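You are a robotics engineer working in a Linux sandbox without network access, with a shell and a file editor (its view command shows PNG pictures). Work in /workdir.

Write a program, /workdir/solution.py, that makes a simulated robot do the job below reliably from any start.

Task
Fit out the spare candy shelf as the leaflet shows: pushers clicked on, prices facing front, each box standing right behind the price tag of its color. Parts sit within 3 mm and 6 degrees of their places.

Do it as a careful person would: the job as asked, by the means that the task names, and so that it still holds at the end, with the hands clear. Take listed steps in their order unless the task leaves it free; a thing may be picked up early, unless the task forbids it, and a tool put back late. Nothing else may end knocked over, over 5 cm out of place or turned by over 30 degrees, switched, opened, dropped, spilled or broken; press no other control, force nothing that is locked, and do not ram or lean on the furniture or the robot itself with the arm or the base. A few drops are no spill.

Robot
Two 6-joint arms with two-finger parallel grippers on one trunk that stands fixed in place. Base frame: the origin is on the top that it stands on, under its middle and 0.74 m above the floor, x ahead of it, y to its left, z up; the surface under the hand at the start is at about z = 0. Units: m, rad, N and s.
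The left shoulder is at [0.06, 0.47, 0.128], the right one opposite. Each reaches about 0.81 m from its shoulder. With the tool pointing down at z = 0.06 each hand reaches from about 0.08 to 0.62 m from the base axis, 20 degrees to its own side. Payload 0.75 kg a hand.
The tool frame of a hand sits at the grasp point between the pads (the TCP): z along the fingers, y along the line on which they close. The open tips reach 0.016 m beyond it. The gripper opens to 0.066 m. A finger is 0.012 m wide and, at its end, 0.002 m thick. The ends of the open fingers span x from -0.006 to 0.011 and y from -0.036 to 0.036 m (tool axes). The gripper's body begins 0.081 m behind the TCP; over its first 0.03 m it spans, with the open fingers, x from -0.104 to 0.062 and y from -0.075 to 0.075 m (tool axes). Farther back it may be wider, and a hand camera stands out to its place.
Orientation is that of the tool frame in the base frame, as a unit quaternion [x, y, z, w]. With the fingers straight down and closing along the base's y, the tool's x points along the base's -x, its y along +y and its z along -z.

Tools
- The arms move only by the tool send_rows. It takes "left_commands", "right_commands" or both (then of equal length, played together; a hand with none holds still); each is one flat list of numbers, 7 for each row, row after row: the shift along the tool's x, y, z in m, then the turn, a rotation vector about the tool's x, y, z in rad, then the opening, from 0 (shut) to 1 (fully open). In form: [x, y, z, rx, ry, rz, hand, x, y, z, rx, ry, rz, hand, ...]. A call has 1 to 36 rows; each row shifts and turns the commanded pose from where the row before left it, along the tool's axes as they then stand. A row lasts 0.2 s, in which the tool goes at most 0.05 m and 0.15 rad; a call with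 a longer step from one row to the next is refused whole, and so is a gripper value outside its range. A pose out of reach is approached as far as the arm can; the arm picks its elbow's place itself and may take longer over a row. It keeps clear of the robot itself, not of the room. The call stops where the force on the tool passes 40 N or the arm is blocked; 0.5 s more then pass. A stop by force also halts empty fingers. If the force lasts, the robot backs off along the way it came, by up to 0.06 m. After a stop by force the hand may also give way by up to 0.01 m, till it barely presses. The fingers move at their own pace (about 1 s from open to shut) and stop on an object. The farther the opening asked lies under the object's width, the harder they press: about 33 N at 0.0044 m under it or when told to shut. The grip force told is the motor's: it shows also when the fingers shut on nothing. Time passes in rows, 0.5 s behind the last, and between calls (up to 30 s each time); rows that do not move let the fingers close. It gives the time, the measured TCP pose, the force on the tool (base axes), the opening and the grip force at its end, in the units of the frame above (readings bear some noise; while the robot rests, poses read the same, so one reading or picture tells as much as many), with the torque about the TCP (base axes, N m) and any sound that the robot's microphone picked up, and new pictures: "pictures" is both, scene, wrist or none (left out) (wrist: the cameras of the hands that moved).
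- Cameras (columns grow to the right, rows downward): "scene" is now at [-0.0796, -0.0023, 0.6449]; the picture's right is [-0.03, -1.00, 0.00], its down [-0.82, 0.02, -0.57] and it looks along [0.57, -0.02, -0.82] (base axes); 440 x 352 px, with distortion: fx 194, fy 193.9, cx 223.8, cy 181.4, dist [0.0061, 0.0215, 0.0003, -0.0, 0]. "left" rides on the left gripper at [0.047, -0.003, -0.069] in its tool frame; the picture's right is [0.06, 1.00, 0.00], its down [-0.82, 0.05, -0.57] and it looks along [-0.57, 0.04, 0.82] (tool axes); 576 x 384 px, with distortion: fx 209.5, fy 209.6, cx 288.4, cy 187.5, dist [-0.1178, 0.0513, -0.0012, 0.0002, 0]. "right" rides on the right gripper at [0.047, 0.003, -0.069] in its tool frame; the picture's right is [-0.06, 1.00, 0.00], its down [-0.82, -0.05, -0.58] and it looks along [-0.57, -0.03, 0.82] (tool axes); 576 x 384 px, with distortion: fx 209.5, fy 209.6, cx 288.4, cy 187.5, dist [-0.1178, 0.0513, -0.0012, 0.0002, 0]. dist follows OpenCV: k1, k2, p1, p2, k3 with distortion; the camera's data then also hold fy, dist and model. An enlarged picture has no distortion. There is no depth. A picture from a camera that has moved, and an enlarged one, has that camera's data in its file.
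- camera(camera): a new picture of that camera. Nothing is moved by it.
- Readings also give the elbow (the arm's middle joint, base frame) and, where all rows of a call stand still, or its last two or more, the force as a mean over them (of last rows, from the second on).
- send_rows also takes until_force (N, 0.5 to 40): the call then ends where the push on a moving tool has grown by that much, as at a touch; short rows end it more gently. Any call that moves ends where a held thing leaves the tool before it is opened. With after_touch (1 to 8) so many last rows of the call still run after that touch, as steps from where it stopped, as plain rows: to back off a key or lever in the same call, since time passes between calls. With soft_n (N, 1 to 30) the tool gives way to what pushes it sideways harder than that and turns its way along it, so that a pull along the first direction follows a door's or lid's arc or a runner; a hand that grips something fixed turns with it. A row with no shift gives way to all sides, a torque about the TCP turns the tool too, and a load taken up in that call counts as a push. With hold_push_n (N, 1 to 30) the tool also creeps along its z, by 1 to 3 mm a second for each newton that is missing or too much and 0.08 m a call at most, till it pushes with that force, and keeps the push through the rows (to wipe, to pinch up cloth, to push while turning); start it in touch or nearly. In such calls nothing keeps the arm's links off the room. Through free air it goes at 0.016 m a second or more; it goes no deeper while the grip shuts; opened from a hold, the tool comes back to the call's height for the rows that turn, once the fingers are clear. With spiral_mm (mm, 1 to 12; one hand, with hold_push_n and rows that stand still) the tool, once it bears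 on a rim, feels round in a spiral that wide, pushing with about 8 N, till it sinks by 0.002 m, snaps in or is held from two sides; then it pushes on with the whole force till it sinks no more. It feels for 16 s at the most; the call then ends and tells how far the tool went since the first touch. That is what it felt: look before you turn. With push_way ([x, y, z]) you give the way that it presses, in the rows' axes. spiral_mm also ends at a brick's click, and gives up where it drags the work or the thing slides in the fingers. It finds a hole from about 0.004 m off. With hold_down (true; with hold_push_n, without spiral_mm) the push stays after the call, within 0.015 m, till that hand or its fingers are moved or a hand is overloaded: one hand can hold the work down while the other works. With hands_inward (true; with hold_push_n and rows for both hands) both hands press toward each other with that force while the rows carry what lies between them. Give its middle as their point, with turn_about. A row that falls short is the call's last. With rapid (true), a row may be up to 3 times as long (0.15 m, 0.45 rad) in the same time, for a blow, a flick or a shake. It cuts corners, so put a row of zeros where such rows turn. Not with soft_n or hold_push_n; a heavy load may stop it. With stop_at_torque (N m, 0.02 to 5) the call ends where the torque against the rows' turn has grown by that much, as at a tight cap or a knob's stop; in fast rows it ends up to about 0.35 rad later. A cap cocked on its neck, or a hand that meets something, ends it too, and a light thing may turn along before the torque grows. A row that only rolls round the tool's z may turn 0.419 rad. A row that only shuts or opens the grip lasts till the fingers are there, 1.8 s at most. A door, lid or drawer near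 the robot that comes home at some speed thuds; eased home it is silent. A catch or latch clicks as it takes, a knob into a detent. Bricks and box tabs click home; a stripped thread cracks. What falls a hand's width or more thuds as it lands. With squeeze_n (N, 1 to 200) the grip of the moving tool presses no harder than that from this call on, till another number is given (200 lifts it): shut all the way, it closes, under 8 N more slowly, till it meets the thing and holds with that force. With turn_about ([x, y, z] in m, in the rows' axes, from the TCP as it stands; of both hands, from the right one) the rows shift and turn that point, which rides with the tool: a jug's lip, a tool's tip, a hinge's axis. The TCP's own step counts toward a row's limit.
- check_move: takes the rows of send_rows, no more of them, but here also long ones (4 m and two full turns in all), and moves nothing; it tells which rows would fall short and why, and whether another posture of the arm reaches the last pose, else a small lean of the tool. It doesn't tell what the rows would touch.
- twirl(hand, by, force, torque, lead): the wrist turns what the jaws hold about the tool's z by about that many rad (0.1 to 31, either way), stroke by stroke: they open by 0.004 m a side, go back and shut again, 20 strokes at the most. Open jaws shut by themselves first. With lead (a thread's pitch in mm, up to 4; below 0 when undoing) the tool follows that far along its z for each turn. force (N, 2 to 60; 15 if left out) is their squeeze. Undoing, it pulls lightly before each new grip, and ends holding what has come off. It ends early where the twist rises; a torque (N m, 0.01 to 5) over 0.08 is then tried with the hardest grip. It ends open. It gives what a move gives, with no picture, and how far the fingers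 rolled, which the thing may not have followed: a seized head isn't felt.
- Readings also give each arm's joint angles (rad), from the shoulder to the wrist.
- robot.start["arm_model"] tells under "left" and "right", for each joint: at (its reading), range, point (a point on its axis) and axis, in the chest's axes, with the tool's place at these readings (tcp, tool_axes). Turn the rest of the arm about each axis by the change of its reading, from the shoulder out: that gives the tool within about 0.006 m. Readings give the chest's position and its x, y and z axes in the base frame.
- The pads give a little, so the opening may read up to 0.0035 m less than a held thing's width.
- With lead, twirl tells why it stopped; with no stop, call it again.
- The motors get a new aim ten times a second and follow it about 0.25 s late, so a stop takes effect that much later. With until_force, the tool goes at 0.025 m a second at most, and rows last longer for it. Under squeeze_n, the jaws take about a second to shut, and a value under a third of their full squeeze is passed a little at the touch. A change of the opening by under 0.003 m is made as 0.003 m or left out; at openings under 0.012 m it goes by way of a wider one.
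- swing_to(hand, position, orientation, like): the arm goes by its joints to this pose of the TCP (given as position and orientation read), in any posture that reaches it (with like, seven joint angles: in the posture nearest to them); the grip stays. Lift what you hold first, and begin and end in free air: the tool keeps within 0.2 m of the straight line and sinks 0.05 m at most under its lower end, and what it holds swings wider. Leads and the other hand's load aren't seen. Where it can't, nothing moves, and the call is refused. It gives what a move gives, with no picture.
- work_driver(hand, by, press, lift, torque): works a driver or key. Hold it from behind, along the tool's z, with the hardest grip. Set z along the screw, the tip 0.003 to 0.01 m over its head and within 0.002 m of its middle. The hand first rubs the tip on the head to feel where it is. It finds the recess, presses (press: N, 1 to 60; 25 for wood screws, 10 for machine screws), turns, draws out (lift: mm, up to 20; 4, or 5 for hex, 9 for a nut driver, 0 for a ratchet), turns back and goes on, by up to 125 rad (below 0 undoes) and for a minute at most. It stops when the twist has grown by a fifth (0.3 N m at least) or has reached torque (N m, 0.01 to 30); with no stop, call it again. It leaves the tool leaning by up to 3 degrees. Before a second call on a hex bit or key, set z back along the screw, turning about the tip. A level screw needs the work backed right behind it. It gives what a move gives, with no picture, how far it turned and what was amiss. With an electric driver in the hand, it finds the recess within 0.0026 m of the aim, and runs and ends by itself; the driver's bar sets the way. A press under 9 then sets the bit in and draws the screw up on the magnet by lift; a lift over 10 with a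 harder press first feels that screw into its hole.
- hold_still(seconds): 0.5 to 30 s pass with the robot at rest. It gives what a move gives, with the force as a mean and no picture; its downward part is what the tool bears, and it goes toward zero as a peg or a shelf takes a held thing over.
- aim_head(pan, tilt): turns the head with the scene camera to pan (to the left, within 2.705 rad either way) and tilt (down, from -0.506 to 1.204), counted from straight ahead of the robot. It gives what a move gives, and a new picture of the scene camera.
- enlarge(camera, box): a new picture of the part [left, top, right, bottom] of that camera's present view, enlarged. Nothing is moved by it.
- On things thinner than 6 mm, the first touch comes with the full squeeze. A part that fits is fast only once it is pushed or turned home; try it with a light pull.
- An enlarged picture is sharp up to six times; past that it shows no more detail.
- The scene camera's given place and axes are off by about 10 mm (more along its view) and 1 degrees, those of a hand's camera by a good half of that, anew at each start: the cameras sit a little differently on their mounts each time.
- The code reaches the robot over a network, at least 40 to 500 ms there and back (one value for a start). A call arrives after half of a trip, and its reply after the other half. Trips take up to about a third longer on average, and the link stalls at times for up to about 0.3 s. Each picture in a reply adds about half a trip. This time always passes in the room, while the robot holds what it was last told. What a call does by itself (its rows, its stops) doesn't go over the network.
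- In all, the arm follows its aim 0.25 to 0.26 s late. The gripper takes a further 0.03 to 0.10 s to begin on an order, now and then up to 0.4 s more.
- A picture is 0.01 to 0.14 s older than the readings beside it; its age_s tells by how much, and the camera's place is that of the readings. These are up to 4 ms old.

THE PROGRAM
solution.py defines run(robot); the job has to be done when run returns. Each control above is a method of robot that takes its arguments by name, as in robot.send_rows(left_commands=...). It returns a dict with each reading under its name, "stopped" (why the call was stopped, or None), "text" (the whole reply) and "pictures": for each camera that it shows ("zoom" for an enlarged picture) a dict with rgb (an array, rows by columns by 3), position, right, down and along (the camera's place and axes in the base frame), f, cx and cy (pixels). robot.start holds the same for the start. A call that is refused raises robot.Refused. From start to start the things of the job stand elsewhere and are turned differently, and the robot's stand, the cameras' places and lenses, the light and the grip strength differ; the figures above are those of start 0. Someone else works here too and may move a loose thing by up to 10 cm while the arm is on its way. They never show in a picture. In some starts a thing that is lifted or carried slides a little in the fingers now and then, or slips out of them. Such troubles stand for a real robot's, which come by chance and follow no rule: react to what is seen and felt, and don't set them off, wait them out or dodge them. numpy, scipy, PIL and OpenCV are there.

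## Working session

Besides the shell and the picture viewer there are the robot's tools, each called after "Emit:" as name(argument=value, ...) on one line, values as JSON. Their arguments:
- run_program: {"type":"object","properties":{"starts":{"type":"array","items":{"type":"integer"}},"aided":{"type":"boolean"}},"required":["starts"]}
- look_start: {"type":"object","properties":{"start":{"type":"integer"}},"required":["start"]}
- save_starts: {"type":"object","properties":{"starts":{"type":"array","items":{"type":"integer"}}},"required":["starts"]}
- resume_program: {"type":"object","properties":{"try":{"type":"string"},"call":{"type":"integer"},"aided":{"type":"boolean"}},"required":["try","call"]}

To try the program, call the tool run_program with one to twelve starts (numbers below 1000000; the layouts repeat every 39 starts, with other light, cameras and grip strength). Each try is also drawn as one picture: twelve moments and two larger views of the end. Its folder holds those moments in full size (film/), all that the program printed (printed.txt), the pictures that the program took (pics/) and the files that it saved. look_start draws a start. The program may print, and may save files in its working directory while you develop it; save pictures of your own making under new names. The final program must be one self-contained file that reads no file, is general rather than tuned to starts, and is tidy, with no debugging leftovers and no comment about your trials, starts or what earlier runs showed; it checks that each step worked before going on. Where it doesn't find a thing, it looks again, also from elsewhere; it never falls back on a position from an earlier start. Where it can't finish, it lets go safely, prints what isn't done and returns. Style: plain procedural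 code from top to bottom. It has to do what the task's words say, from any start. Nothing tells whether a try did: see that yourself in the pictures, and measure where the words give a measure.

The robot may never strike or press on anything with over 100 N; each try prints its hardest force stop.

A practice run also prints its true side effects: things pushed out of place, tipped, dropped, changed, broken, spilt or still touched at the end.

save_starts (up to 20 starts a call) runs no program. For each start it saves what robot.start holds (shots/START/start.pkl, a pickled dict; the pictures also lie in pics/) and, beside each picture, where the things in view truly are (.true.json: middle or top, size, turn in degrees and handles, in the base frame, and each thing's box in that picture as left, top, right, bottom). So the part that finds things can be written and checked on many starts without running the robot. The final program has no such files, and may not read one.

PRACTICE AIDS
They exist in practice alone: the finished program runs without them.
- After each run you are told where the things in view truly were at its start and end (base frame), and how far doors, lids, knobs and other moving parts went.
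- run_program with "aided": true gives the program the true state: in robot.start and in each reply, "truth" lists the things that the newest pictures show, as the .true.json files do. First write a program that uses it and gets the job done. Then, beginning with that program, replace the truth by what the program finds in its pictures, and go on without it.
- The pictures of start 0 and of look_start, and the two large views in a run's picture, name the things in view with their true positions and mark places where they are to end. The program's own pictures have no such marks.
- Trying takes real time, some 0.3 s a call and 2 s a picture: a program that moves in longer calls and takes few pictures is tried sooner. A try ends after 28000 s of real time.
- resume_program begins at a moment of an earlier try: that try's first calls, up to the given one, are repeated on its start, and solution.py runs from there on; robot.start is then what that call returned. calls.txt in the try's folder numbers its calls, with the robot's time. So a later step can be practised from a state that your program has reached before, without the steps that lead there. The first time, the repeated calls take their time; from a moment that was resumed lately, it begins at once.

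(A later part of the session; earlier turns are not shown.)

```bash
cd /workdir && ls && wc -l src/*.py && cat src/a_geometry.py src/d_motion.py
```

```text
ba.pkl
ba2.pkl
ba3.pkl
ba4.pkl
ba5.pkl
build.py
cal.pkl
dev
m1.png
m2.png
m3.png
m4.png
montage.py
pics
runs
scene.pkl
shots
solution.py
src
start0
  107 src/a_geometry.py
  154 src/b_shapes.py
  270 src/c_vision.py
  234 src/d_motion.py
  180 src/e_find.py
  333 src/f_skills.py
   59 src/g_main.py
   44 src/z_debug.py
 1381 total
"""Fits out the spare candy shelf: dividers, pushers, price tags and boxes, in the leaflet's order.

Poses are 4 x 4 matrices in a world frame that lies on the table, close to the robot's base frame.
"""
import itertools

import cv2
import numpy as np
from scipy.optimize import least_squares
from scipy.spatial import ConvexHull
from scipy.spatial.transform import Rotation

MM = 0.001
DEG = np.pi / 180
X, Y, Z = np.eye(3)
inv = np.linalg.inv
norm = np.linalg.norm


# ---------------------------------------------------------------- poses

def shift(x=0.0, y=0.0, z=0.0):
    T = np.eye(4)
    T[:3, 3] = x, y, z
    return T


def turn(axis, angle):
    """Turn about the axis 0, 1 or 2; many angles give many poses."""
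    i, j = (axis + 1) % 3, (axis + 2) % 3
    T = np.tile(np.eye(4), np.shape(angle) + (1, 1))
    T[..., i, i] = T[..., j, j] = np.cos(angle)
    T[..., j, i] = np.sin(angle)
    T[..., i, j] = -np.sin(angle)
    return T


def frame(rotation, position=(0, 0, 0)):
    T = shift(*position)
    T[:3, :3] = rotation
    return T


def from_step(step):
    """Pose from a shift and a rotation vector."""
    return frame(cv2.Rodrigues(np.array(step[3:], float))[0], step[:3])


def to_step(T):
    return np.r_[T[:3, 3], Rotation.from_matrix(T[:3, :3]).as_rotvec()]


def apply(T, points):
    return np.asarray(points) @ np.swapaxes(T[..., :3, :3], -1, -2) + T[..., None, :3, 3]


def unit(v):
    return v / np.maximum(norm(v, axis=-1, keepdims=True), 1e-12)


def spread(shifts, turns):
    """Six tolerances from millimetres and degrees."""
    return np.r_[np.ones(3) * shifts * MM, np.ones(3) * turns * DEG]


def adjoint(T):
    """Carries a small step from the frame T to the frame that T is given in."""
    R = T[:3, :3]
    return np.block([[R, np.cross(T[:3, 3], R.T).T], [np.zeros((3, 3)), R]])


# ---------------------------------------------------------------- arm kinematics

HANDS = ('left', 'right')
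OTHER = {'left': 'right', 'right': 'left'}
SIDE = {'left': 1, 'right': -1}
SHOULDER = {hand: np.array([0.06, 0.47 * SIDE[hand], 0.128]) for hand in HANDS}
UPPER_ARM, FOREARM, TOOL = 0.30594, 0.3, 0.1998
JOINT_LOW = np.array([-2.9, -1.55, 0.3, -2.95, 0.25, -2.95])
JOINT_HIGH = np.array([2.9, 1.38, 2.8, 2.95, 2.14, 2.95])
JOINT_ZERO = np.array([0, 0.1957, -0.1957, 0, -0.0005, 0])
DOWN = turn(1, np.pi)
OPENING = 0.066


def links(hand, q):
    """Frames of the elbow, the wrist and the tool at the joint angles q."""
    q = np.moveaxis(q, -1, 0)
    elbow = shift(*SHOULDER[hand]) @ turn(2, q[0]) @ turn(1, q[1]) @ shift(z=UPPER_ARM)
    wrist = elbow @ turn(1, q[2]) @ shift(z=FOREARM)
    return elbow, wrist, wrist @ turn(2, q[3]) @ turn(1, q[4]) @ turn(2, q[5]) @ shift(z=TOOL)


def angles(hand, T):
    """Joint angles of a tool pose. Out of reach, the elbow comes out straight."""
    w = np.moveaxis(T[..., :3, 3] - T[..., :3, 2] * TOOL - SHOULDER[hand], -1, 0)
    bend = np.arccos(np.clip(((w * w).sum(0) - UPPER_ARM ** 2 - FOREARM ** 2) / (2 * UPPER_ARM * FOREARM), -1, 1))
    waist = np.arctan2(w[1], w[0])
    lean = np.arctan2(np.hypot(w[0], w[1]), w[2]) - np.arctan2(FOREARM * np.sin(bend), UPPER_ARM + FOREARM * np.cos(bend))
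    M = turn(1, -lean - bend) @ turn(2, -waist) @ T
    return np.stack([waist, lean, bend, np.arctan2(M[..., 1, 2], M[..., 0, 2]), np.arccos(np.clip(M[..., 2, 2], -1, 1)),
                     np.arctan2(M[..., 2, 1], -M[..., 2, 0])], -1)


def joint_room(q):
    """Distance to the nearest joint limit."""
    return np.minimum(q - JOINT_LOW, JOINT_HIGH - q).min(-1)


# ---------------------------------------------------------------- driving the arms

PLAY = np.array([6, 11, 11, 9, 4, 6]) * 0.001
JERK = np.array([0.4, 0.8, 2.5, 0.7, 0.7, 0.7]) * 0.001
STIFFNESS = np.array([50, 240, 200, 33, 100, 10])
PARKED = np.array([0, -0.75, 2.2, 0, 1.6, 0])
MAST = np.array([(0, 0, z, 0.065) for z in np.arange(0, 0.7, 0.05)])
FEET = np.array([(*SHOULDER[hand][:2], z, radius) for hand in HANDS for z, radius in ((-0.02, 0.11), (0.07, 0.075))])
SUBSETS = np.array(list(itertools.product((False, True), repeat=6)))


def jacobian(hand, q, point=np.eye(4)):
    """How a frame that rides on the tool moves along and about its own axes, for each joint."""
    T = links(hand, q + np.r_[np.zeros((1, 6)), np.eye(6) * 1e-5])[2] @ point
    D = inv(T[0]) @ T[1:]
    return np.c_[D[:, :3, 3], D[:, 2, 1], D[:, 0, 2], D[:, 1, 0]].T / 1e-5


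def note_readings(arm, reply):
    """Merges the arm's pose and joint readings into one set of joint angles."""
    hand, mirror = arm['hand'], -SIDE[arm['hand']]
    q = angles(hand, frame(Rotation.from_quat(reply[hand + '_orientation']).as_matrix(), reply[hand + '_position']))
    read = np.array(reply[hand + '_joint angles'])[[0, 1, 3, 4, 5, 6]] * [mirror, 1, 1, mirror, 1, mirror] + JOINT_ZERO
    rows = jacobian(hand, q) * 0.0008 / spread(0.07, 0.07)[:, None]
    arm['q'] = q + np.linalg.solve(rows.T @ rows + np.eye(6), (read - q + np.pi) % (2 * np.pi) - np.pi)
    arm['width'] = reply[hand + '_grip_width']


def new_arm(hand, start):
    """'errors' holds how far the arm's foot, its six joints and its camera lie from their readings."""
    arm = dict(hand=hand, errors=np.zeros(18), play=PLAY.copy(), lead=np.zeros(6), opening=OPENING, part=None)
    note_readings(arm, start)
    arm['aim'] = arm['q']
    arm['mount'] = inv(links(hand, arm['q'])[2]) @ camera_place(start['pictures'][hand])
    return arm


def tool_pose(arm, q=None):
    q = arm['q'] if q is None else q
    return from_step(arm['errors'][:6]) @ links(arm['hand'], q + arm['errors'][6:12])[2]


def joints_for(arm, T):
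    return angles(arm['hand'], inv(from_step(arm['errors'][:6])) @ T) - arm['errors'][6:12]


def camera_mount(arm):
    return arm['mount'] @ from_step(arm['errors'][12:])


def part_pose(world, part):
    holders = [arm for arm in world['arms'].values() if arm['part'] is part]
    return tool_pose(holders[0]) @ holders[0]['grip'] if holders else part['pose']


def row_lengths(hand, path):
    """The steps of a path of joint angles, in rows of an easy speed."""
    T = links(hand, path)[2]
    steps = inv(T[:-1]) @ T[1:]
    return np.maximum(norm(steps[:, :3, 3], axis=1) / 0.036, Rotation.from_matrix(steps[:, :3, :3]).magnitude() / 0.12)


def between(path, places):
    return np.stack([np.interp(places, np.arange(len(path)), joint) for joint in np.transpose(path)], -1)


def command(world, arm, aims, **options):
    """Sends the rows that take the arm's aim through these joint angles."""
    hand = arm['hand']
    aims = np.r_[[arm['aim']], aims]
    pieces = np.ceil(row_lengths(hand, aims) / 1.15 + 1e-6).astype(int)
    T = links(hand, between(aims, np.r_[0, np.cumsum(np.repeat(1 / pieces, pieces))]))[2]
    rows = np.array([[*to_step(step), arm['opening'] / OPENING] for step in inv(T[:-1]) @ T[1:]])
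    for first in range(0, len(rows), 36):
        reply = world['robot'].send_rows(**{hand + '_commands': rows[first:first + 36].ravel().tolist()}, **options)
        for each in world['arms'].values():
            note_readings(each, reply)
        if reply['stopped'] or any('reach' in key for key in reply):
            arm['aim'], arm['lead'] = arm['q'], np.zeros(6)
            raise RuntimeError(f"the {hand} arm was stopped: {reply['stopped'] or 'out of reach'}")
    arm['aim'] = aims[-1]
    return reply


def drive(world, arm, path, pace=1.0, touching=False):
    """Leads the joints along a path, each ahead of it by its play. In touch, the aim stays where the path ends."""
    fine = between(path, np.linspace(0, len(path) - 1, 121))
    run = np.r_[0, np.cumsum(row_lengths(arm['hand'], fine) + 1e-9)]
    count = int(np.ceil(run[-1] / pace))
    knots = np.r_[0, 0.35, 1:count, count - 0.35, count] / count if count > 1 else np.array([0, 1.0])
    path = between(fine, np.interp(knots * run[-1], run, np.arange(121)))
    before, leads = arm['lead'], [arm['lead']]
    for step in np.diff(path, axis=0):
        leads.append(np.where(abs(step) > 1e-5, np.sign(step) * arm['play'], leads[-1]))
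    reply = command(world, arm, np.r_[path + [leads[1], *leads[1:]], [path[-1] + leads[-1]] * 2])
    arm['lead'] = leads[-1]
    if not touching:
        way, short = np.sign(leads[-1]), (path[-1] - arm['q']) * np.sign(leads[-1])
        wanted = abs(path[-1] - path[0])
        if wanted.max() < 0.03:
            turned = (way * before < 0) & (wanted > 1e-5)
            arm['play'] = np.clip(arm['play'] + 0.3 * turned * np.clip(short, -0.005, 0.005), 0.3 * PLAY, 2 * PLAY)
        arm['lead'] = way * (arm['play'] - 0.001 * ((wanted > 0.0007) & (short > 0.7 * wanted)))
        arm['aim'] = arm['q'] + arm['lead']
    return reply


def straight(arm, start, goal):
    """Joint angles along a straight line between two tool poses."""
    step = to_step(inv(start) @ goal)
    return joints_for(arm, np.array([start @ from_step(step * share) for share in np.linspace(0, 1, 13)]))


def slide(world, arm, goal, pace=0.5):
    path = straight(arm, tool_pose(arm), goal)
    if joint_room(path).min() < -0.1 or abs(np.diff(path, axis=0)).max() > 0.5:
        raise RuntimeError(f"the {arm['hand']} arm can't reach along its way")
    drive(world, arm, path, pace)


def fine_step(arm, q, point, goal, tolerances):
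    """The joint step that brings a frame on the tool closest to a goal. Joints whose jerks would outweigh their use rest."""
    miss = to_step(inv(tool_pose(arm, q) @ point) @ goal) / tolerances
    rows = jacobian(arm['hand'], q + arm['errors'][6:12], point) / tolerances[:, None]
    used = rows * SUBSETS[:, None]
    normal = np.swapaxes(used, 1, 2) @ used + np.eye(6) / 0.05 ** 2
    steps = np.linalg.solve(normal, (miss @ used)[..., None])[..., 0]
    doubt = SUBSETS * np.hypot(JERK, 0.001 * (steps * arm['lead'] < 0)) * norm(rows, axis=0)
    return steps[(((miss - steps @ rows.T) ** 2).sum(1) + 0.5 * (doubt ** 2).sum(1)).argmin()], norm(miss)


def settle(world, arm, point, goal, tolerances):
    """Brings a frame on the tool to a goal, within tolerances along and about the goal's axes."""
    start, pushed = arm['q'], 0
    for _ in range(8):
        step, miss = fine_step(arm, arm['q'], point, goal, tolerances)
        pushed = pushed + step
        if miss < 1 or not step.any() or norm(pushed - (arm['q'] - start)) > 2 * norm(step) + 0.01:
            return
        drive(world, arm, [arm['q'], arm['q'] + step], 0.3)


def set_grip(world, arm, opening, **options):
    arm['opening'] = opening
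    command(world, arm, [arm['aim']] * 2, **options)


def relax(world, arm):
    """Takes the aim back to where the arm is, so that it pushes no more."""
    arm['lead'] = np.zeros(6)
    command(world, arm, [arm['q']] * 2)


# ---------------------------------------------------------------- keeping clear

def placed(model, T):
    return model['planes'] @ inv(T)


def obstacles(world, *ignored):
    """The faces of all known things."""
    things = [(SHELF, world['shelf']), (LEAFLET, world['leaflet'])]
    things += [(part['model'], part_pose(world, part)) for part in world['parts'] if not any(part is other for other in ignored)]
    return np.concatenate([np.zeros((0, FACES, 4))] + [placed(model, T) for model, T in things if T is not None])


def robot_balls(arm, q=None, width=None):
    q = arm['q'] if q is None else q
    links_balls = moved(from_step(arm['errors'][:6]), arm_balls(arm['hand'], q + arm['errors'][6:12]))
    return np.concatenate([moved(tool_pose(arm, q), hand_balls(arm['width'] if width is None else width)), links_balls], -2)


def gap_to(planes, balls, floor=0.0):
    """Least gap between each set of balls and the table or the things with these faces."""
    near = np.concatenate([plane_distance(planes, balls[i:i + 60, :, :3]) for i in range(0, len(balls), 60)])
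    return (np.minimum(near, balls[..., 2] - floor) - balls[..., 3]).min(1)


def gap_to_robot(world, arm, balls, with_other=True):
    other = robot_balls(world['arms'][OTHER[arm['hand']]]) if with_other else MAST
    hand = balls[:, :FINGER_BALLS + len(PALM)]
    return np.minimum(ball_gap(balls[:, ::2], np.r_[MAST, other[::2]]), ball_gap(hand[:, ::2], FEET))


def clearance(world, arm, path, with_other=True):
    """How far the arm, with what it holds, stays from everything else at each of these joint angles."""
    balls = robot_balls(arm, path)
    if arm['part']:
        points = arm['part']['model']['points'][::4]
        balls = np.concatenate([balls, moved(tool_pose(arm, path) @ arm['grip'], np.c_[points, 0 * points[:, 0]])], 1)
    return np.minimum(gap_to(obstacles(world, arm['part']), balls, RIM), gap_to_robot(world, arm, balls, with_other))


def route(world, arm, goal):
    """A path of joint angles to the goal that keeps clear, by way of one higher place if need be."""
    start = arm['q']
    ends = tool_pose(arm, np.array([start, goal]))[:, :3, 3]
    ends_gap = clearance(world, arm, np.array([start, goal]))
    chance = np.random.default_rng(0)
    middles = start + (goal - start) * chance.uniform(0.05, 0.95, (150, 1))
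    middles += chance.normal(0, [0.3, 0.25, 0.3, 0.4, 0.3, 0.3], (150, 6)) * chance.uniform(0.2, 1.5, (150, 1))
    middles = np.r_[[(start + goal) / 2], np.clip(middles - [0, 0.15, 0, 0, 0, 0], JOINT_LOW + 0.05, JOINT_HIGH - 0.05)]
    for middle in sorted(middles, key=lambda q: norm(q - start) + norm(goal - q)):
        for count in (11, 61):
            path = between([start, middle, goal], np.linspace(0, 2, count))
            away = norm(tool_pose(arm, path)[:, None, :3, 3] - ends, axis=2)
            if (clearance(world, arm, path) < np.minimum((ends_gap + 0.1 * away).min(1) - 0.003, 0.025)).any():
                break
        else:
            return [start, middle, goal]
    return None


def travel(world, arm, goal):
    """Moves through free air to the joint angles goal; the other arm makes room if it is in the way."""
    other = world['arms'][OTHER[arm['hand']]]
    blocked = not other['part'] and ball_gap(robot_balls(arm, goal), robot_balls(other)) < 0.03
    path = None if blocked else route(world, arm, goal)
    if path is None and not other['part'] and norm(other['q'] - PARKED) > 0.2:
        way_out = route(world, other, PARKED)
        if way_out:
            drive(world, other, way_out)
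        path = route(world, arm, goal)
    if path is None:
        raise RuntimeError(f"no free way for the {arm['hand']} arm")
    drive(world, arm, path, 0.7 if arm['part'] else 1.0)


def park(world):
    for arm in world['arms'].values():
        if not arm['part'] and norm(arm['q'] - PARKED) > 0.2:
            travel(world, arm, PARKED)
```

```bash
cd /workdir && cat dev/e5.py && cat build.py && ls runs runs/010_start0
```

```text
def run(robot):
    robot = Spy(robot)
    world = dict(robot=robot, arms={hand: new_arm(hand, robot.start) for hand in HANDS}, shelf=None, leaflet=None, parts=[])
    for arm in world['arms'].values():
        drive(world, arm, [arm['q'], PARKED])
    LOG=[]
    rng=np.random.default_rng(1)
    for h,T in (('left',shift(0.3,-0.03,0.16)@turn(0,-0.4)@DOWN),('right',shift(0.3,-0.15,0.16)@DOWN@turn(2,1.0))):
        arm=world['arms'][h];q=angles(h,T)
        drive(world,arm,[arm['q'],q]);a0=arm['aim'].copy()
        def go(tag,a,n=1,still=2):
            r=command(world,arm,np.r_[np.linspace(arm['aim'],a,n+1)[1:],[a]*still]);LOG.append((h,tag,arm['aim'].copy(),arm['q'].copy(),r[h+'_wrist_force']))
        sg=np.array([1,1,-1,1,1,1])
        for step,n in ((1.5,24),(4,10),(10,5)):
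            for d in (1,-1):
                for k in range(n): go('s%g'%step,arm['aim']+sg*d*step*1e-3)
        for d in (1,-1):
            for k in range(5): go('ramp',arm['aim']+sg*d*10e-3,6)
        for k in range(6):
            go('back',a0-sg*0.045);go('come',a0+sg*k*0.0005,3)
        for k in range(40): go('rand',a0+rng.normal(0,0.012,6))
        for k in range(3): go('rest',arm['aim'],1,10)
        drive(world,arm,[arm['q'],PARKED])
    pickle.dump(LOG,open('log.pkl','wb'))
import glob,sys
final='final' in sys.argv
src=''.join(open(f).read() for f in sorted(glob.glob('/workdir/src/[a-%s]_*.py'%('y' if final else 'z'))))
if final: src=''.join(l for l in src.splitlines(True) if not l.rstrip().endswith('#dbg'))
for f in sys.argv[1:]:
    if f.endswith('.py'): src+='\n\n'+open(f).read()
open('/workdir/solution.py','w').write(src);compile(src,'solution.py','exec');print(len(src.splitlines()),'lines')
runs:
002_start1
004_start0
005_start0
006_start0
007_start0
007_start4
008_start0
008_start11
008_start12
008_start13
008_start14
008_start17
008_start21
008_start24
008_start25
008_start35
008_start5
008_start8
009_start0
009_start13
010_start0
010_start13
010_start5

runs/010_start0:
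calls.txt
film
film.png
log.pkl
pics
printed.txt
solution.py
```

```bash
cd /workdir && cat src/b_shapes.py src/c_vision.py
```

```text
# ---------------------------------------------------------------- shapes of the things (millimetres)

FACES = 10


def solid(points, edges='outline', rounding=0.5, sign=1, weight=1.0, opaque=True):
    """A convex piece. Its edges show as 'outline', 'all', 'top' or 'none'; sign -1 is darker than its ground."""
    points = np.array(points, float) * MM
    planes = ConvexHull(points).equations
    planes = planes[np.unique(np.round(planes, 5) + 0.0, axis=0, return_index=True)[1]]
    return dict(points=points, planes=planes, edges=edges, rounding=rounding * MM, sign=sign, weight=weight, opaque=opaque)


def block(xs, ys, zs, **looks):
    return solid(list(itertools.product(xs, ys, zs)), **looks)


def prism(outline, ys, **looks):
    return solid([(x, y, z) for x, z in outline for y in ys], **looks)


def edge_samples(piece, spacing):
    """Rows of place, direction, both face normals and the looks, along the edges of a piece."""
    rows = []
    for a, b in itertools.combinations(piece['planes'][np.argsort(-piece['planes'][:, 2])], 2):
        ends = piece['points'][(abs(piece['points'] @ np.c_[a[:3], b[:3]] + [a[3], b[3]]) < 1e-6).all(1)]
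        if len(ends) < 2 or (piece['edges'] == 'top' and a[2] < 0.5):
            continue
        length = norm(ends[1] - ends[0])
        if length < 0.0025 or a[:3] @ b[:3] > 0.9:
            continue
        count = max(2, int(length / spacing + 0.4))
        margin = min(0.25, (piece['rounding'] + 0.0005) / length)
        inset = piece['rounding'] * (a[:3] + b[:3]) / (1 + a[:3] @ b[:3])
        for share in margin + (1 - 2 * margin) * (np.arange(count) + 0.5) / count:
            rows.append([*(ends[0] + (ends[1] - ends[0]) * share - inset), *unit(ends[1] - ends[0]), *a[:3], *b[:3],
                         piece['rounding'], piece['sign'], piece['weight'], piece['edges'] != 'outline', piece['edges'] == 'top'])
    return rows


def rest_poses(corners, middle):
    """Upright first, then the other ways in which a thing lies firmly on a level top, its middle over the origin."""
    planes = solid(corners / MM)['planes']
    poses = [shift(*-middle[:2])]
    for plane in planes[abs(planes[:, 2]) < 0.99]:
        height = -(plane[:3] @ middle + plane[3])
        if np.sort(-(planes[:, :3] @ middle + planes[:, 3]) / np.maximum(planes[:, :3] @ plane[:3], 1e-6))[0] > height - 1e-6:
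            R = Rotation.align_vectors([-Z], [plane[:3]])[0].as_matrix()
            pose = frame(R, height * Z - R @ middle)
            foot = apply(pose, corners)
            if np.linalg.svd(foot[foot[:, 2] < 1e-5, :2])[1][1] > 0.2 * height:
                poses.append(pose)
    return poses


def shape(pieces, spacing=0.003, colour='white', tint=(0.33, 0.33, 0.33), lax=0.0):
    """A thing made of convex pieces. Its colour stands out by tint; lax lets edges of any other contrast count."""
    rows = np.array([row for piece in pieces if piece['edges'] != 'none' for row in edge_samples(piece, spacing)])
    opaque = [piece for piece in pieces if piece['opaque']]
    corners = np.concatenate([piece['points'] for piece in opaque])
    middle = np.average([piece['points'].mean(0) for piece in opaque], 0, [ConvexHull(piece['points']).volume for piece in opaque])
    return dict(points=rows[:, :3], along=rows[:, 3:6], upper=rows[:, 6:9], lower=rows[:, 9:12], rounding=rows[:, 12],
                sign=rows[:, 13], weight=rows[:, 14], creased=rows[:, 15] > 0, top=rows[:, 16] > 0,
                planes=np.array([np.resize(piece['planes'], (FACES, 4)) for piece in opaque]),
                pieces=[piece['points'] for piece in opaque], corners=corners, middle=middle,
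                rests=rest_poses(corners, middle), colour=colour, tint=np.array(tint, np.float32), lax=lax)


TRAY_FLOOR, RIM = 0.004, 0.018
LANES = (81, 0, -81)
GUIDES = (40.5, -40.5)
BOX_X = -85.9
FLOOR, STUD_X, PAD_TOP, STUD_TOP, HOLDER_X, HOLDER_TOP, REAR_GUIDE_TOP = 5, 60, 8.8, 16, -107.5, 20, 39.6


def shelf_shape():
    """x points to the back wall, y to the left; the origin lies under the middle of the floor."""
    wall = dict(rounding=0.6, sign=0, weight=0.5)
    pieces = [block((-103, 103), (-123, 123), (0.3, FLOOR), edges='none'),
              block((100, 103), (-123, 123), (0.3, 59.7), **wall), block((-103, -100), (-123, 123), (0.3, 21.8), **wall)]
    for side in (1, -1):
        pieces.append(prism([(-103, 0.3), (103, 0.3), (103, 43.5), (-98.2, 43.5), (-103, 21.8)], (120 * side, 123 * side), **wall))
        for y in GUIDES:
            post = (y + 1.8 * side, y + 5 * side)
            pieces.append(block((92, 100), post, (FLOOR, REAR_GUIDE_TOP), edges='top', rounding=0.6))
            pieces.append(block((-100, -92), post, (FLOOR, 21.8), edges='top', rounding=0.6))
    for y in LANES:
        pieces += [block((-88, 100), (y - 3, y + 3), (FLOOR - 1, FLOOR), edges='top', rounding=0, sign=-1, opaque=False),
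                   block((STUD_X - 15, STUD_X + 15), (y - 13, y + 13), (FLOOR, PAD_TOP), rounding=0.8, sign=-1),
                   block((STUD_X - 6.1, STUD_X + 6.1), (y - 6.1, y + 6.1), (PAD_TOP, 15.8), edges='top', rounding=1),
                   block((-111.9, -103), (y - 28.8, y + 28.8), (0, 19.8), rounding=0.8, sign=-1),
                   block((HOLDER_X - 1.9, HOLDER_X + 1.9), (y - 25.5, y + 25.5), (19, 20.1), edges='top', rounding=0, sign=-1,
                         opaque=False),
                   block((103, 123.6), (y - 21.8, y + 21.8), (6.5, 49.6), rounding=2.5, sign=-1, weight=0.5)]
    return shape(pieces)


TINTS = {'red': (0.6, -0.9, 0.0), 'green': (-0.7, 0.7, 0.0), 'yellow': (0.0, 0.7, -0.7)}
SHELF = shelf_shape()
LEAFLET = shape([prism([(0, 0), (3, 0), (156, 263.5), (153, 265)], (-210, 210))], 0.008, tint=(0.0, 0.3, 0.7), lax=0.5)
DIVIDER = shape([prism([(-99.5, 4), (-95.5, 0), (95.5, 0), (99.5, 4), (99.5, 53), (94.5, 58), (-94.5, 58), (-99.5, 53)], (-1.5, 1.5),
                       sign=0, weight=0.5),
                 block((-93, 93), (-1.5, 1.5), (57, 58), edges='top', opaque=False)])
PUSHER = shape([block((-20.2, -16.4), (-28, 28), (0, 64), rounding=1.4),
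                block((-16.4, 16.5), (-15, 15), (0, 14), edges='all', rounding=1.4),
                prism([(-16.4, 14), (11.4, 14), (-16.4, 40.2)], (-2, 2), edges='all')], 0.002, tint=(0.1, 0.3, 0.6), lax=0.4)
TAGS = {colour: shape([block((-1.5, 1.5), (-25, 25), (0, 38))], 0.002, colour, tint, 0.15) for colour, tint in TINTS.items()}
BOXES = {colour: shape([block((-13, 13), (-31, 31), (0, 92), edges='all')], 0.003, colour, tint, 0.3) for colour, tint in TINTS.items()}


def plane_distance(planes, points):
    """Distance of each point from the nearest piece, below zero inside it."""
    flat = planes.reshape(-1, 4).astype(np.float32)
    heights = flat[:, :3] @ points.reshape(-1, 3).T.astype(np.float32) + flat[:, 3:]
    return heights.reshape(len(planes), FACES, -1).max(1).min(0).reshape(points.shape[:-1])


# ---------------------------------------------------------------- the robot as a set of balls (x, y, z, radius)

TIP = 0.016
PALM = np.array([(x, y, -86, 19) for x in (-6, 6) for y in range(-60, 61, 20)]
                + [(30, 0, -86, 14), (50, 0, -80, 15), (-45, 0, -118, 22), (-70, 0, -116, 29), (-88, 0, -108, 29)]
                + [(0, 0, z, 36) for z in (-120, -145, -170, -198)]) * MM
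FINGER_BALLS = 78


def hand_balls(width):
    """The gripper in its tool frame, fingers first."""
    back = np.array([1.5, 4, 7, 10.5, 14.5, 19, 24.5, 31, 39, 48, 58, 68, 80]) * MM
    radius = np.clip(0.0008 + 0.195 * back, 0.0015, 0.0105)
    reach = np.minimum(0.006 + 0.36 * back, 0.029) - radius
    fingers = [np.c_[0.002 + rib * reach, side * (width / 2 + 0.085 * back + radius), TIP - back, radius]
               for side in (1, -1) for rib in (-1, 0, 1)]
    return np.concatenate(fingers + [PALM])


def moved(T, balls):
    centres = apply(T, balls[..., :3])
    return np.concatenate([centres, np.broadcast_to(balls[..., 3:], centres.shape[:-1] + (1,))], -1)


def arm_balls(hand, q):
    elbow, wrist, _ = links(hand, q)
    upper = np.array([(-0.03, 0, -back, 0.048) for back in (0, 0.05, 0.1, 0.15, 0.2, 0.25)])
    fore = np.array([(0, 0, -back, 0.04) for back in (0.03, 0.07, 0.11, 0.15, 0.19, 0.23, 0.27)])
    return np.concatenate([moved(elbow, upper), moved(wrist, fore)], -2)


def ball_gap(a, b):
    """Least gap between two sets of balls; a may hold many sets."""
    squares = (a[..., :3] ** 2).sum(-1)[..., None] + (b[:, :3] ** 2).sum(-1) - 2 * a[..., :3] @ b[:, :3].T
    return (np.sqrt(np.maximum(squares, 0)) - a[..., 3:] - b[:, 3]).min((-1, -2))


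# ---------------------------------------------------------------- fitting shapes to pictures

def camera_place(picture):
    axes = np.c_[picture['right'], picture['down'], picture['along']]
    return frame(Rotation.from_matrix(axes).as_matrix(), picture['position'])


def make_view(picture, T, balls):
    """An enlarged picture, the camera's pose, and the robot's balls that may hide things in it."""
    return dict(rgb=picture['rgb'].astype(np.float32), f=picture['f'], centre=np.array([picture['cx'], picture['cy']]) - 0.5,
                T=T, balls=balls[norm(balls[:, :3] - T[:3, 3], axis=1) > balls[:, 3] + 0.006], blurs={})


def blurred(view, step):
    if step not in view['blurs']:
        view['blurs'][step] = cv2.GaussianBlur(view['rgb'], (0, 0), 0.8 * step)
    return view['blurs'][step]


def project(view, points):
    """Pixels of points that are given in the camera's frame."""
    return points[..., :2] / np.maximum(points[..., 2:], 1e-3) * view['f'] + view['centre']


def pixels(view, points):
    return project(view, apply(inv(view['T']), points))


def at_height(view, uv, z):
    """The point at the height z that is seen at a pixel."""
    way = np.append((uv - view['centre']) / view['f'], np.ones(np.shape(uv)[:-1] + (1,)), -1) @ view['T'][:3, :3].T
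    return view['T'][:3, 3] + way * (z - view['T'][2, 3]) / np.minimum(way[..., 2:], -1e-3)


def sample(image, uv):
    uv = uv.astype(np.float32)
    return cv2.remap(image, uv[..., 0], uv[..., 1], cv2.INTER_LINEAR, borderMode=cv2.BORDER_REPLICATE)


def behind_pieces(planes, eye, points, grow, skip):
    """Which points do the pieces, grown a little, hide from the eye? The first bit of each ray doesn't count."""
    ways = (eye - points).T.astype(np.float32)
    flat = planes.reshape(-1, 4).astype(np.float32)
    rate = flat[:, :3] @ ways
    share = -(flat[:, :3] @ points.T.astype(np.float32) + flat[:, 3:] - grow) / np.where(abs(rate) < 1e-9, 1e-9, rate)
    enter = np.where(rate < -1e-9, share, -9).reshape(len(planes), FACES, -1).max(1)
    leave = np.where(rate >= -1e-9, share, 9).reshape(len(planes), FACES, -1).min(1)
    return (np.maximum(enter, skip / norm(ways, axis=0)) < np.minimum(leave, 1)).any(0)


def behind_balls(balls, eye, points):
    centres = balls[:, :3] - eye
    depth = np.clip(unit(points - eye) @ centres.T, 0, norm(points - eye, axis=1)[:, None])
    misses = (centres ** 2).sum(1) - 2 * depth * (unit(points - eye) @ centres.T) + depth ** 2
    return (misses < (balls[:, 3] + 0.002) ** 2).any(1)


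def seen_edges(model, T, view, others):
    """The edge points of a shape at the pose T that a view shows, with pixels, outward normals and weights."""
    to_camera = inv(view['T']) @ T
    eye = inv(to_camera)[:3, 3]
    ray = unit(eye - model['points'])
    upper, lower = (model['upper'] * ray).sum(1), (model['lower'] * ray).sum(1)
    least = np.minimum(upper, lower)
    crease = (least > 0) & model['creased']
    keep = np.where(least > 0, np.where(crease, least > 0.02, least < 0.03), np.maximum(upper, lower) > 0)
    keep &= (~model['top'] | (upper > 0.15)) & (abs((model['along'] * ray).sum(1)) < 0.97)
    out = unit(np.cross(model['along'], ray))
    out *= np.sign((out * (model['lower'] + np.where(crease, -1, 1)[:, None] * model['upper'])).sum(1))[:, None]
    ridge = unit(model['upper'] * np.where(model['top'], 0.3, 1)[:, None] + model['lower'])
    points = model['points'] + model['rounding'][:, None] * np.where(crease[:, None], ridge, out)
    local = apply(to_camera, points)
    uv = project(view, local)
    keep &= (local[:, 2] > 0.02) & (uv > 4).all(1) & (uv < np.array(view['rgb'].shape[1::-1]) - 5).all(1)
    i = np.flatnonzero(keep)
    if len(i):
        i = i[~behind_pieces(model['planes'], eye, points[i], -0.0003, 0.0012)]
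    if len(i) and len(view['balls']):
        i = i[~behind_balls(view['balls'], view['T'][:3, 3], apply(T, points[i]))]
    if len(i) and len(others):
        i = i[~behind_pieces(others, view['T'][:3, 3], apply(T, points[i]), 0.0005, 0.002)]
    along = unit(project(view, apply(to_camera, points[i] + 1e-4 * model['along'][i])) - uv[i])
    normal = np.c_[-along[:, 1], along[:, 0]]
    normal *= np.sign(((project(view, apply(to_camera, points[i] + 1e-4 * out[i])) - uv[i]) * normal).sum(1))[:, None]
    inner = crease[i] & ~model['top'][i]
    return dict(points=points[i], uv=uv[i], normal=normal, inner=inner, sign=np.where(inner, 0, model['sign'][i]),
                weight=model['weight'][i] * np.where(inner, 0.3, 1))


def find_edges(model, view, edges, reach):
    """How many pixels each edge lies from where it is expected, and how clear it is."""
    step = 1 if reach < 9 else 2 if reach < 20 else 4
    count = int(np.ceil(reach / step)) + 2
    offsets = np.arange(-count, count + 1.0) * step
    uv = edges['uv'][:, None] + offsets[:, None] * edges['normal'][:, None]
    along = edges['normal'][:, None, ::-1] * [step, -step]
    profile = sum(sample(blurred(view, step), uv + k * along) for k in (-1.5, 0, 1.5)) / 3
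    drop = profile[:, :-2] - profile[:, 2:]
    strength = np.maximum(drop @ model['tint'] * edges['sign'][:, None],
                          norm(drop, axis=2) * 0.6 * np.where(edges['sign'], model['lax'], 1)[:, None])
    level = profile[:, 2:-2].mean(2) + 40
    before, here, after = strength[:, :-2], strength[:, 1:-1], strength[:, 2:]
    peak = (here >= before) & (here > after)
    best = np.arange(len(uv)), (peak * here / (here + 0.15 * level) * np.exp(-0.7 * (offsets[2:-2] / reach) ** 2)).argmax(1)
    fine = 0.5 * (before - after)[best] / np.minimum((before - 2 * here + after)[best], -1e-9)
    return offsets[2:-2][best[1]] + step * np.clip(fine, -0.5, 0.5), peak[best] * np.clip((here[best] / level[best] - 0.025) / 0.1, 0, 1)


def belief(T, axes, tolerances):
    """Information about a pose T, from tolerances along and about the axes of another frame."""
    rows = adjoint(inv(axes) @ T) / tolerances[:, None]
    return rows.T @ rows


def fit(model, T, views, others, prior, reaches=(4, 2.5, 1.5, 1, 0.6), start=None):
    """Refines a pose on the edges in the views; reaches are in millimetres.

    Gives the pose, the share of its visible edges that were found, and the pose's information matrix.
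    """
    expected, share, information = T, 0.0, prior
    T = T if start is None else start
    for reach in reaches:
        found = []
        for view in views:
            edges = seen_edges(model, T, view, others)
            if len(edges['uv']) >= 6:
                scale = view['f'] * MM / np.median(norm(apply(T, edges['points']) - view['T'][:3, 3], axis=1))
                span = np.clip(reach * scale, 2, 48)
                offset, clear = find_edges(model, view, edges, span)
                found.append((view, edges, edges['uv'] + offset[:, None] * edges['normal'], clear * edges['weight'], span, scale))
        if not found:
            return T, 0.0, prior
        for _ in range(3):
            information, slope, matched = prior, prior @ to_step(inv(expected) @ T), 0.0
            for view, edges, goal, weight, span, scale in found:
                to_camera = inv(view['T']) @ T
                local = apply(to_camera, edges['points'])
                error = ((project(view, local) - goal) * edges['normal']).sum(1)
                pull = np.c_[edges['normal'], -(edges['normal'] * local[:, :2]).sum(1) / local[:, 2]] * view['f'] / local[:, 2:]
                pull = pull @ to_camera[:3, :3]
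                rows = np.c_[pull, np.cross(edges['points'], pull)]
                trust = weight / (1 + (error / (0.35 * span)) ** 2) ** 2 / (0.5 * span) ** 2
                information = information + rows.T @ (rows * trust[:, None])
                slope = slope + rows.T @ (trust * error)
                matched += (weight * np.exp(-(error / max(1.2, 0.5 * scale)) ** 2)).sum()
            T = T @ from_step(-np.linalg.solve(information, slope))
        share = matched / (sum(item[1]['weight'].sum() for item in found) + 4)
    return T, share, information


def stain(view, colour):
    """How much each pixel looks like the stuff of a thing, from 0 to 1."""
    if colour not in view:
        image = blurred(view, 1)
        r, g, b = np.moveaxis(np.log(image + 15), -1, 0)
        warm, sunny = r - g, g - b
        if colour == 'red':
            value = np.minimum(warm - 1.6 * sunny - 0.05, warm - 0.15) / 0.15
        elif colour == 'green':
            value = np.minimum(-warm - 0.08, sunny - 0.04) / 0.12
        elif colour == 'yellow':
            value = np.minimum(np.minimum(sunny - 2 * warm - 0.08, sunny - 0.18), 2 * warm + 0.25) / 0.15
        elif colour == 'grey':
            value = np.minimum((0.2 - (r - b)) / 0.15, (np.percentile(g, 90) - 0.1 - g) / 0.2)
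        else:
            value = np.minimum((0.33 - abs(r - b - 0.05)) / 0.12, (b - np.percentile(g, 80) + 0.5) / 0.2)
        view[colour] = np.clip(value, 0, 1)
    return view[colour]


def outline_mask(model, T, view, grow=0):
    mask = np.zeros(view['rgb'].shape[:2], np.uint8)
    for piece in model['pieces']:
        corners = np.clip(pixels(view, apply(T, piece)), -3000, 3000)
        cv2.fillConvexPoly(mask, cv2.convexHull(np.round(corners).astype(np.int32)), 1)
    return cv2.dilate(mask, np.ones((2 * grow + 1,) * 2)) > 0


def slopes(image, step):
    """Soft unit gradients of an image, blurred for a search in steps of so many pixels."""
    soft = cv2.GaussianBlur(image, (0, 0), max(0.7, 0.55 * step))
    gradient = np.dstack([cv2.Sobel(soft, cv2.CV_32F, 1, 0), cv2.Sobel(soft, cv2.CV_32F, 0, 1)]) * max(step, 1.3) / 8
    return gradient / (norm(gradient, axis=2, keepdims=True) + 0.12)


def search(model, poses, view, image, others, span, step, count, across=(X, Y)):
    """Slides the shape in each of the poses over an image that is bright on it; gives the best places."""
    middle = apply(poses[0], [model['middle']])[0]
    gradient = slopes(image, step * view['f'] / norm(middle - view['T'][:3, 3]))
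    line = np.arange(-span, span + 1e-6, step)
    slides = np.array(list(itertools.product(line, line))) @ np.array(across)
    flow = pixels(view, middle + slides) - pixels(view, middle[None])
    results = []
    for T in poses:
        edges = seen_edges(model, T, view, others)
        i = np.flatnonzero(~edges['inner'])
        i = i[::len(i) // 90 + 1]
        if len(i) > 8:
            drop = -(sample(gradient, edges['uv'][i] + flow[:, None]) * edges['normal'][i]).sum(2)
            drop = np.where(edges['sign'][i], np.maximum(drop * edges['sign'][i], 0), abs(drop))
            score = (drop ** 2 @ edges['weight'][i]) / (edges['weight'][i].sum() + 10)
            results.append((score.max(), shift(*slides[score.argmax()]) @ T))
    return [T for _, T in sorted(results, key=lambda result: -result[0])[:count]]


def likeness(model, T, views, others):
    """How well the views bear out a shape at the pose T: its edges are there, with its colour inside them."""
    scores, weights = [0.0], [8.0]
    for view in views:
        edges = seen_edges(model, T, view, others)
        if len(edges['uv']) >= 6:
            scale = view['f'] * MM / norm(apply(T, [model['middle']])[0] - view['T'][:3, 3])
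            offset, clear = find_edges(model, view, edges, max(2, 1.5 * scale))
            inside = edges['uv'] - edges['normal'] * np.clip(1.3 * scale, 1, 3)
            lining = np.where(edges['sign'], sample(stain(view, model['colour']), inside[None])[0], 1)
            scores += list(clear * np.exp(-(offset / max(1.2, 0.8 * scale)) ** 2) * (0.3 + 0.7 * lining))
            weights += list(edges['weight'])
    return np.average(scores, weights=weights)


def blob_guesses(model, rests, view, free, others):
    """Poses of a thing that suit the patches of its colour among the free pixels."""
    image = stain(view, model['colour']) * free
    patch = cv2.morphologyEx((image > 0.5).astype(np.uint8), cv2.MORPH_CLOSE, np.ones((3, 3)))
    depth = cv2.distanceTransform(patch, cv2.DIST_L2, 3)
    size = norm(np.ptp(model['corners'], axis=0))
    guesses = []
    for _ in range(14):
        row, column = np.unravel_index(depth.argmax(), depth.shape)
        if depth[row, column] < 1.5:
            break
        uv = np.array([column, row], float)
        radius = 0.3 * size * view['f'] / norm(at_height(view, uv, 0.02) - view['T'][:3, 3])
        cv2.circle(depth, (int(column), int(row)), int(max(radius, depth[row, column])), 0, -1)
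        for rest in rests:
            spot = at_height(view, uv, apply(rest, [model['middle']])[0, 2] + TRAY_FLOOR)
            poses = shift(*spot[:2], TRAY_FLOOR) @ turn(2, np.arange(0, 360 if model is PUSHER else 180, 9) * DEG) @ rest
            guesses += search(model, poses, view, 1.5 * stain(view, model['colour']), others, 0.4 * size, 0.0025, 3)
    return guesses


def line_guesses(model, rests, view, free):
    """Poses of a divider that put one of its long edges on a straight line in the picture."""
    lines = cv2.createLineSegmentDetector().detect(blurred(view, 1)[..., 2].astype(np.uint8))[0]
    guesses = []
    for ends in [] if lines is None else lines.reshape(-1, 2, 2):
        for rest in rests if free[tuple(ends.mean(0)[::-1].astype(int))] else []:
            corners = apply(rest, model['corners'])
            a, b = at_height(view, ends, corners[:, 2].max() + TRAY_FLOOR)
            length = norm(b - a)
            if 0.08 < length < 0.23:
                line = shift(*(a + b)[:2] / 2, TRAY_FLOOR) @ turn(2, np.arctan2(*(b - a)[1::-1]))
                guesses += [line @ shift(x, y) @ rest for x in {0, 0.098 - length / 2, length / 2 - 0.098}
                            for y in (corners[:, 1].min(), corners[:, 1].max())]
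    return guesses


def best_poses(model, guesses, views, others, tolerances):
    """The guesses that fit best, refined, as pairs of likeness and pose."""
    results = []
    for T in guesses:
        middle = shift(*apply(T, [model['middle']])[0])
        prior = belief(T, middle, tolerances)
        T = fit(model, T, views, others, prior, (6, 4, 2.5))[0]
        if likeness(model, T, views, others) > 0.2:
            T = fit(model, T, views, others, prior, (2.5, 1.5, 1))[0]
            results.append((likeness(model, T, views, others), T))
    return sorted(results, key=lambda result: -result[0])
```

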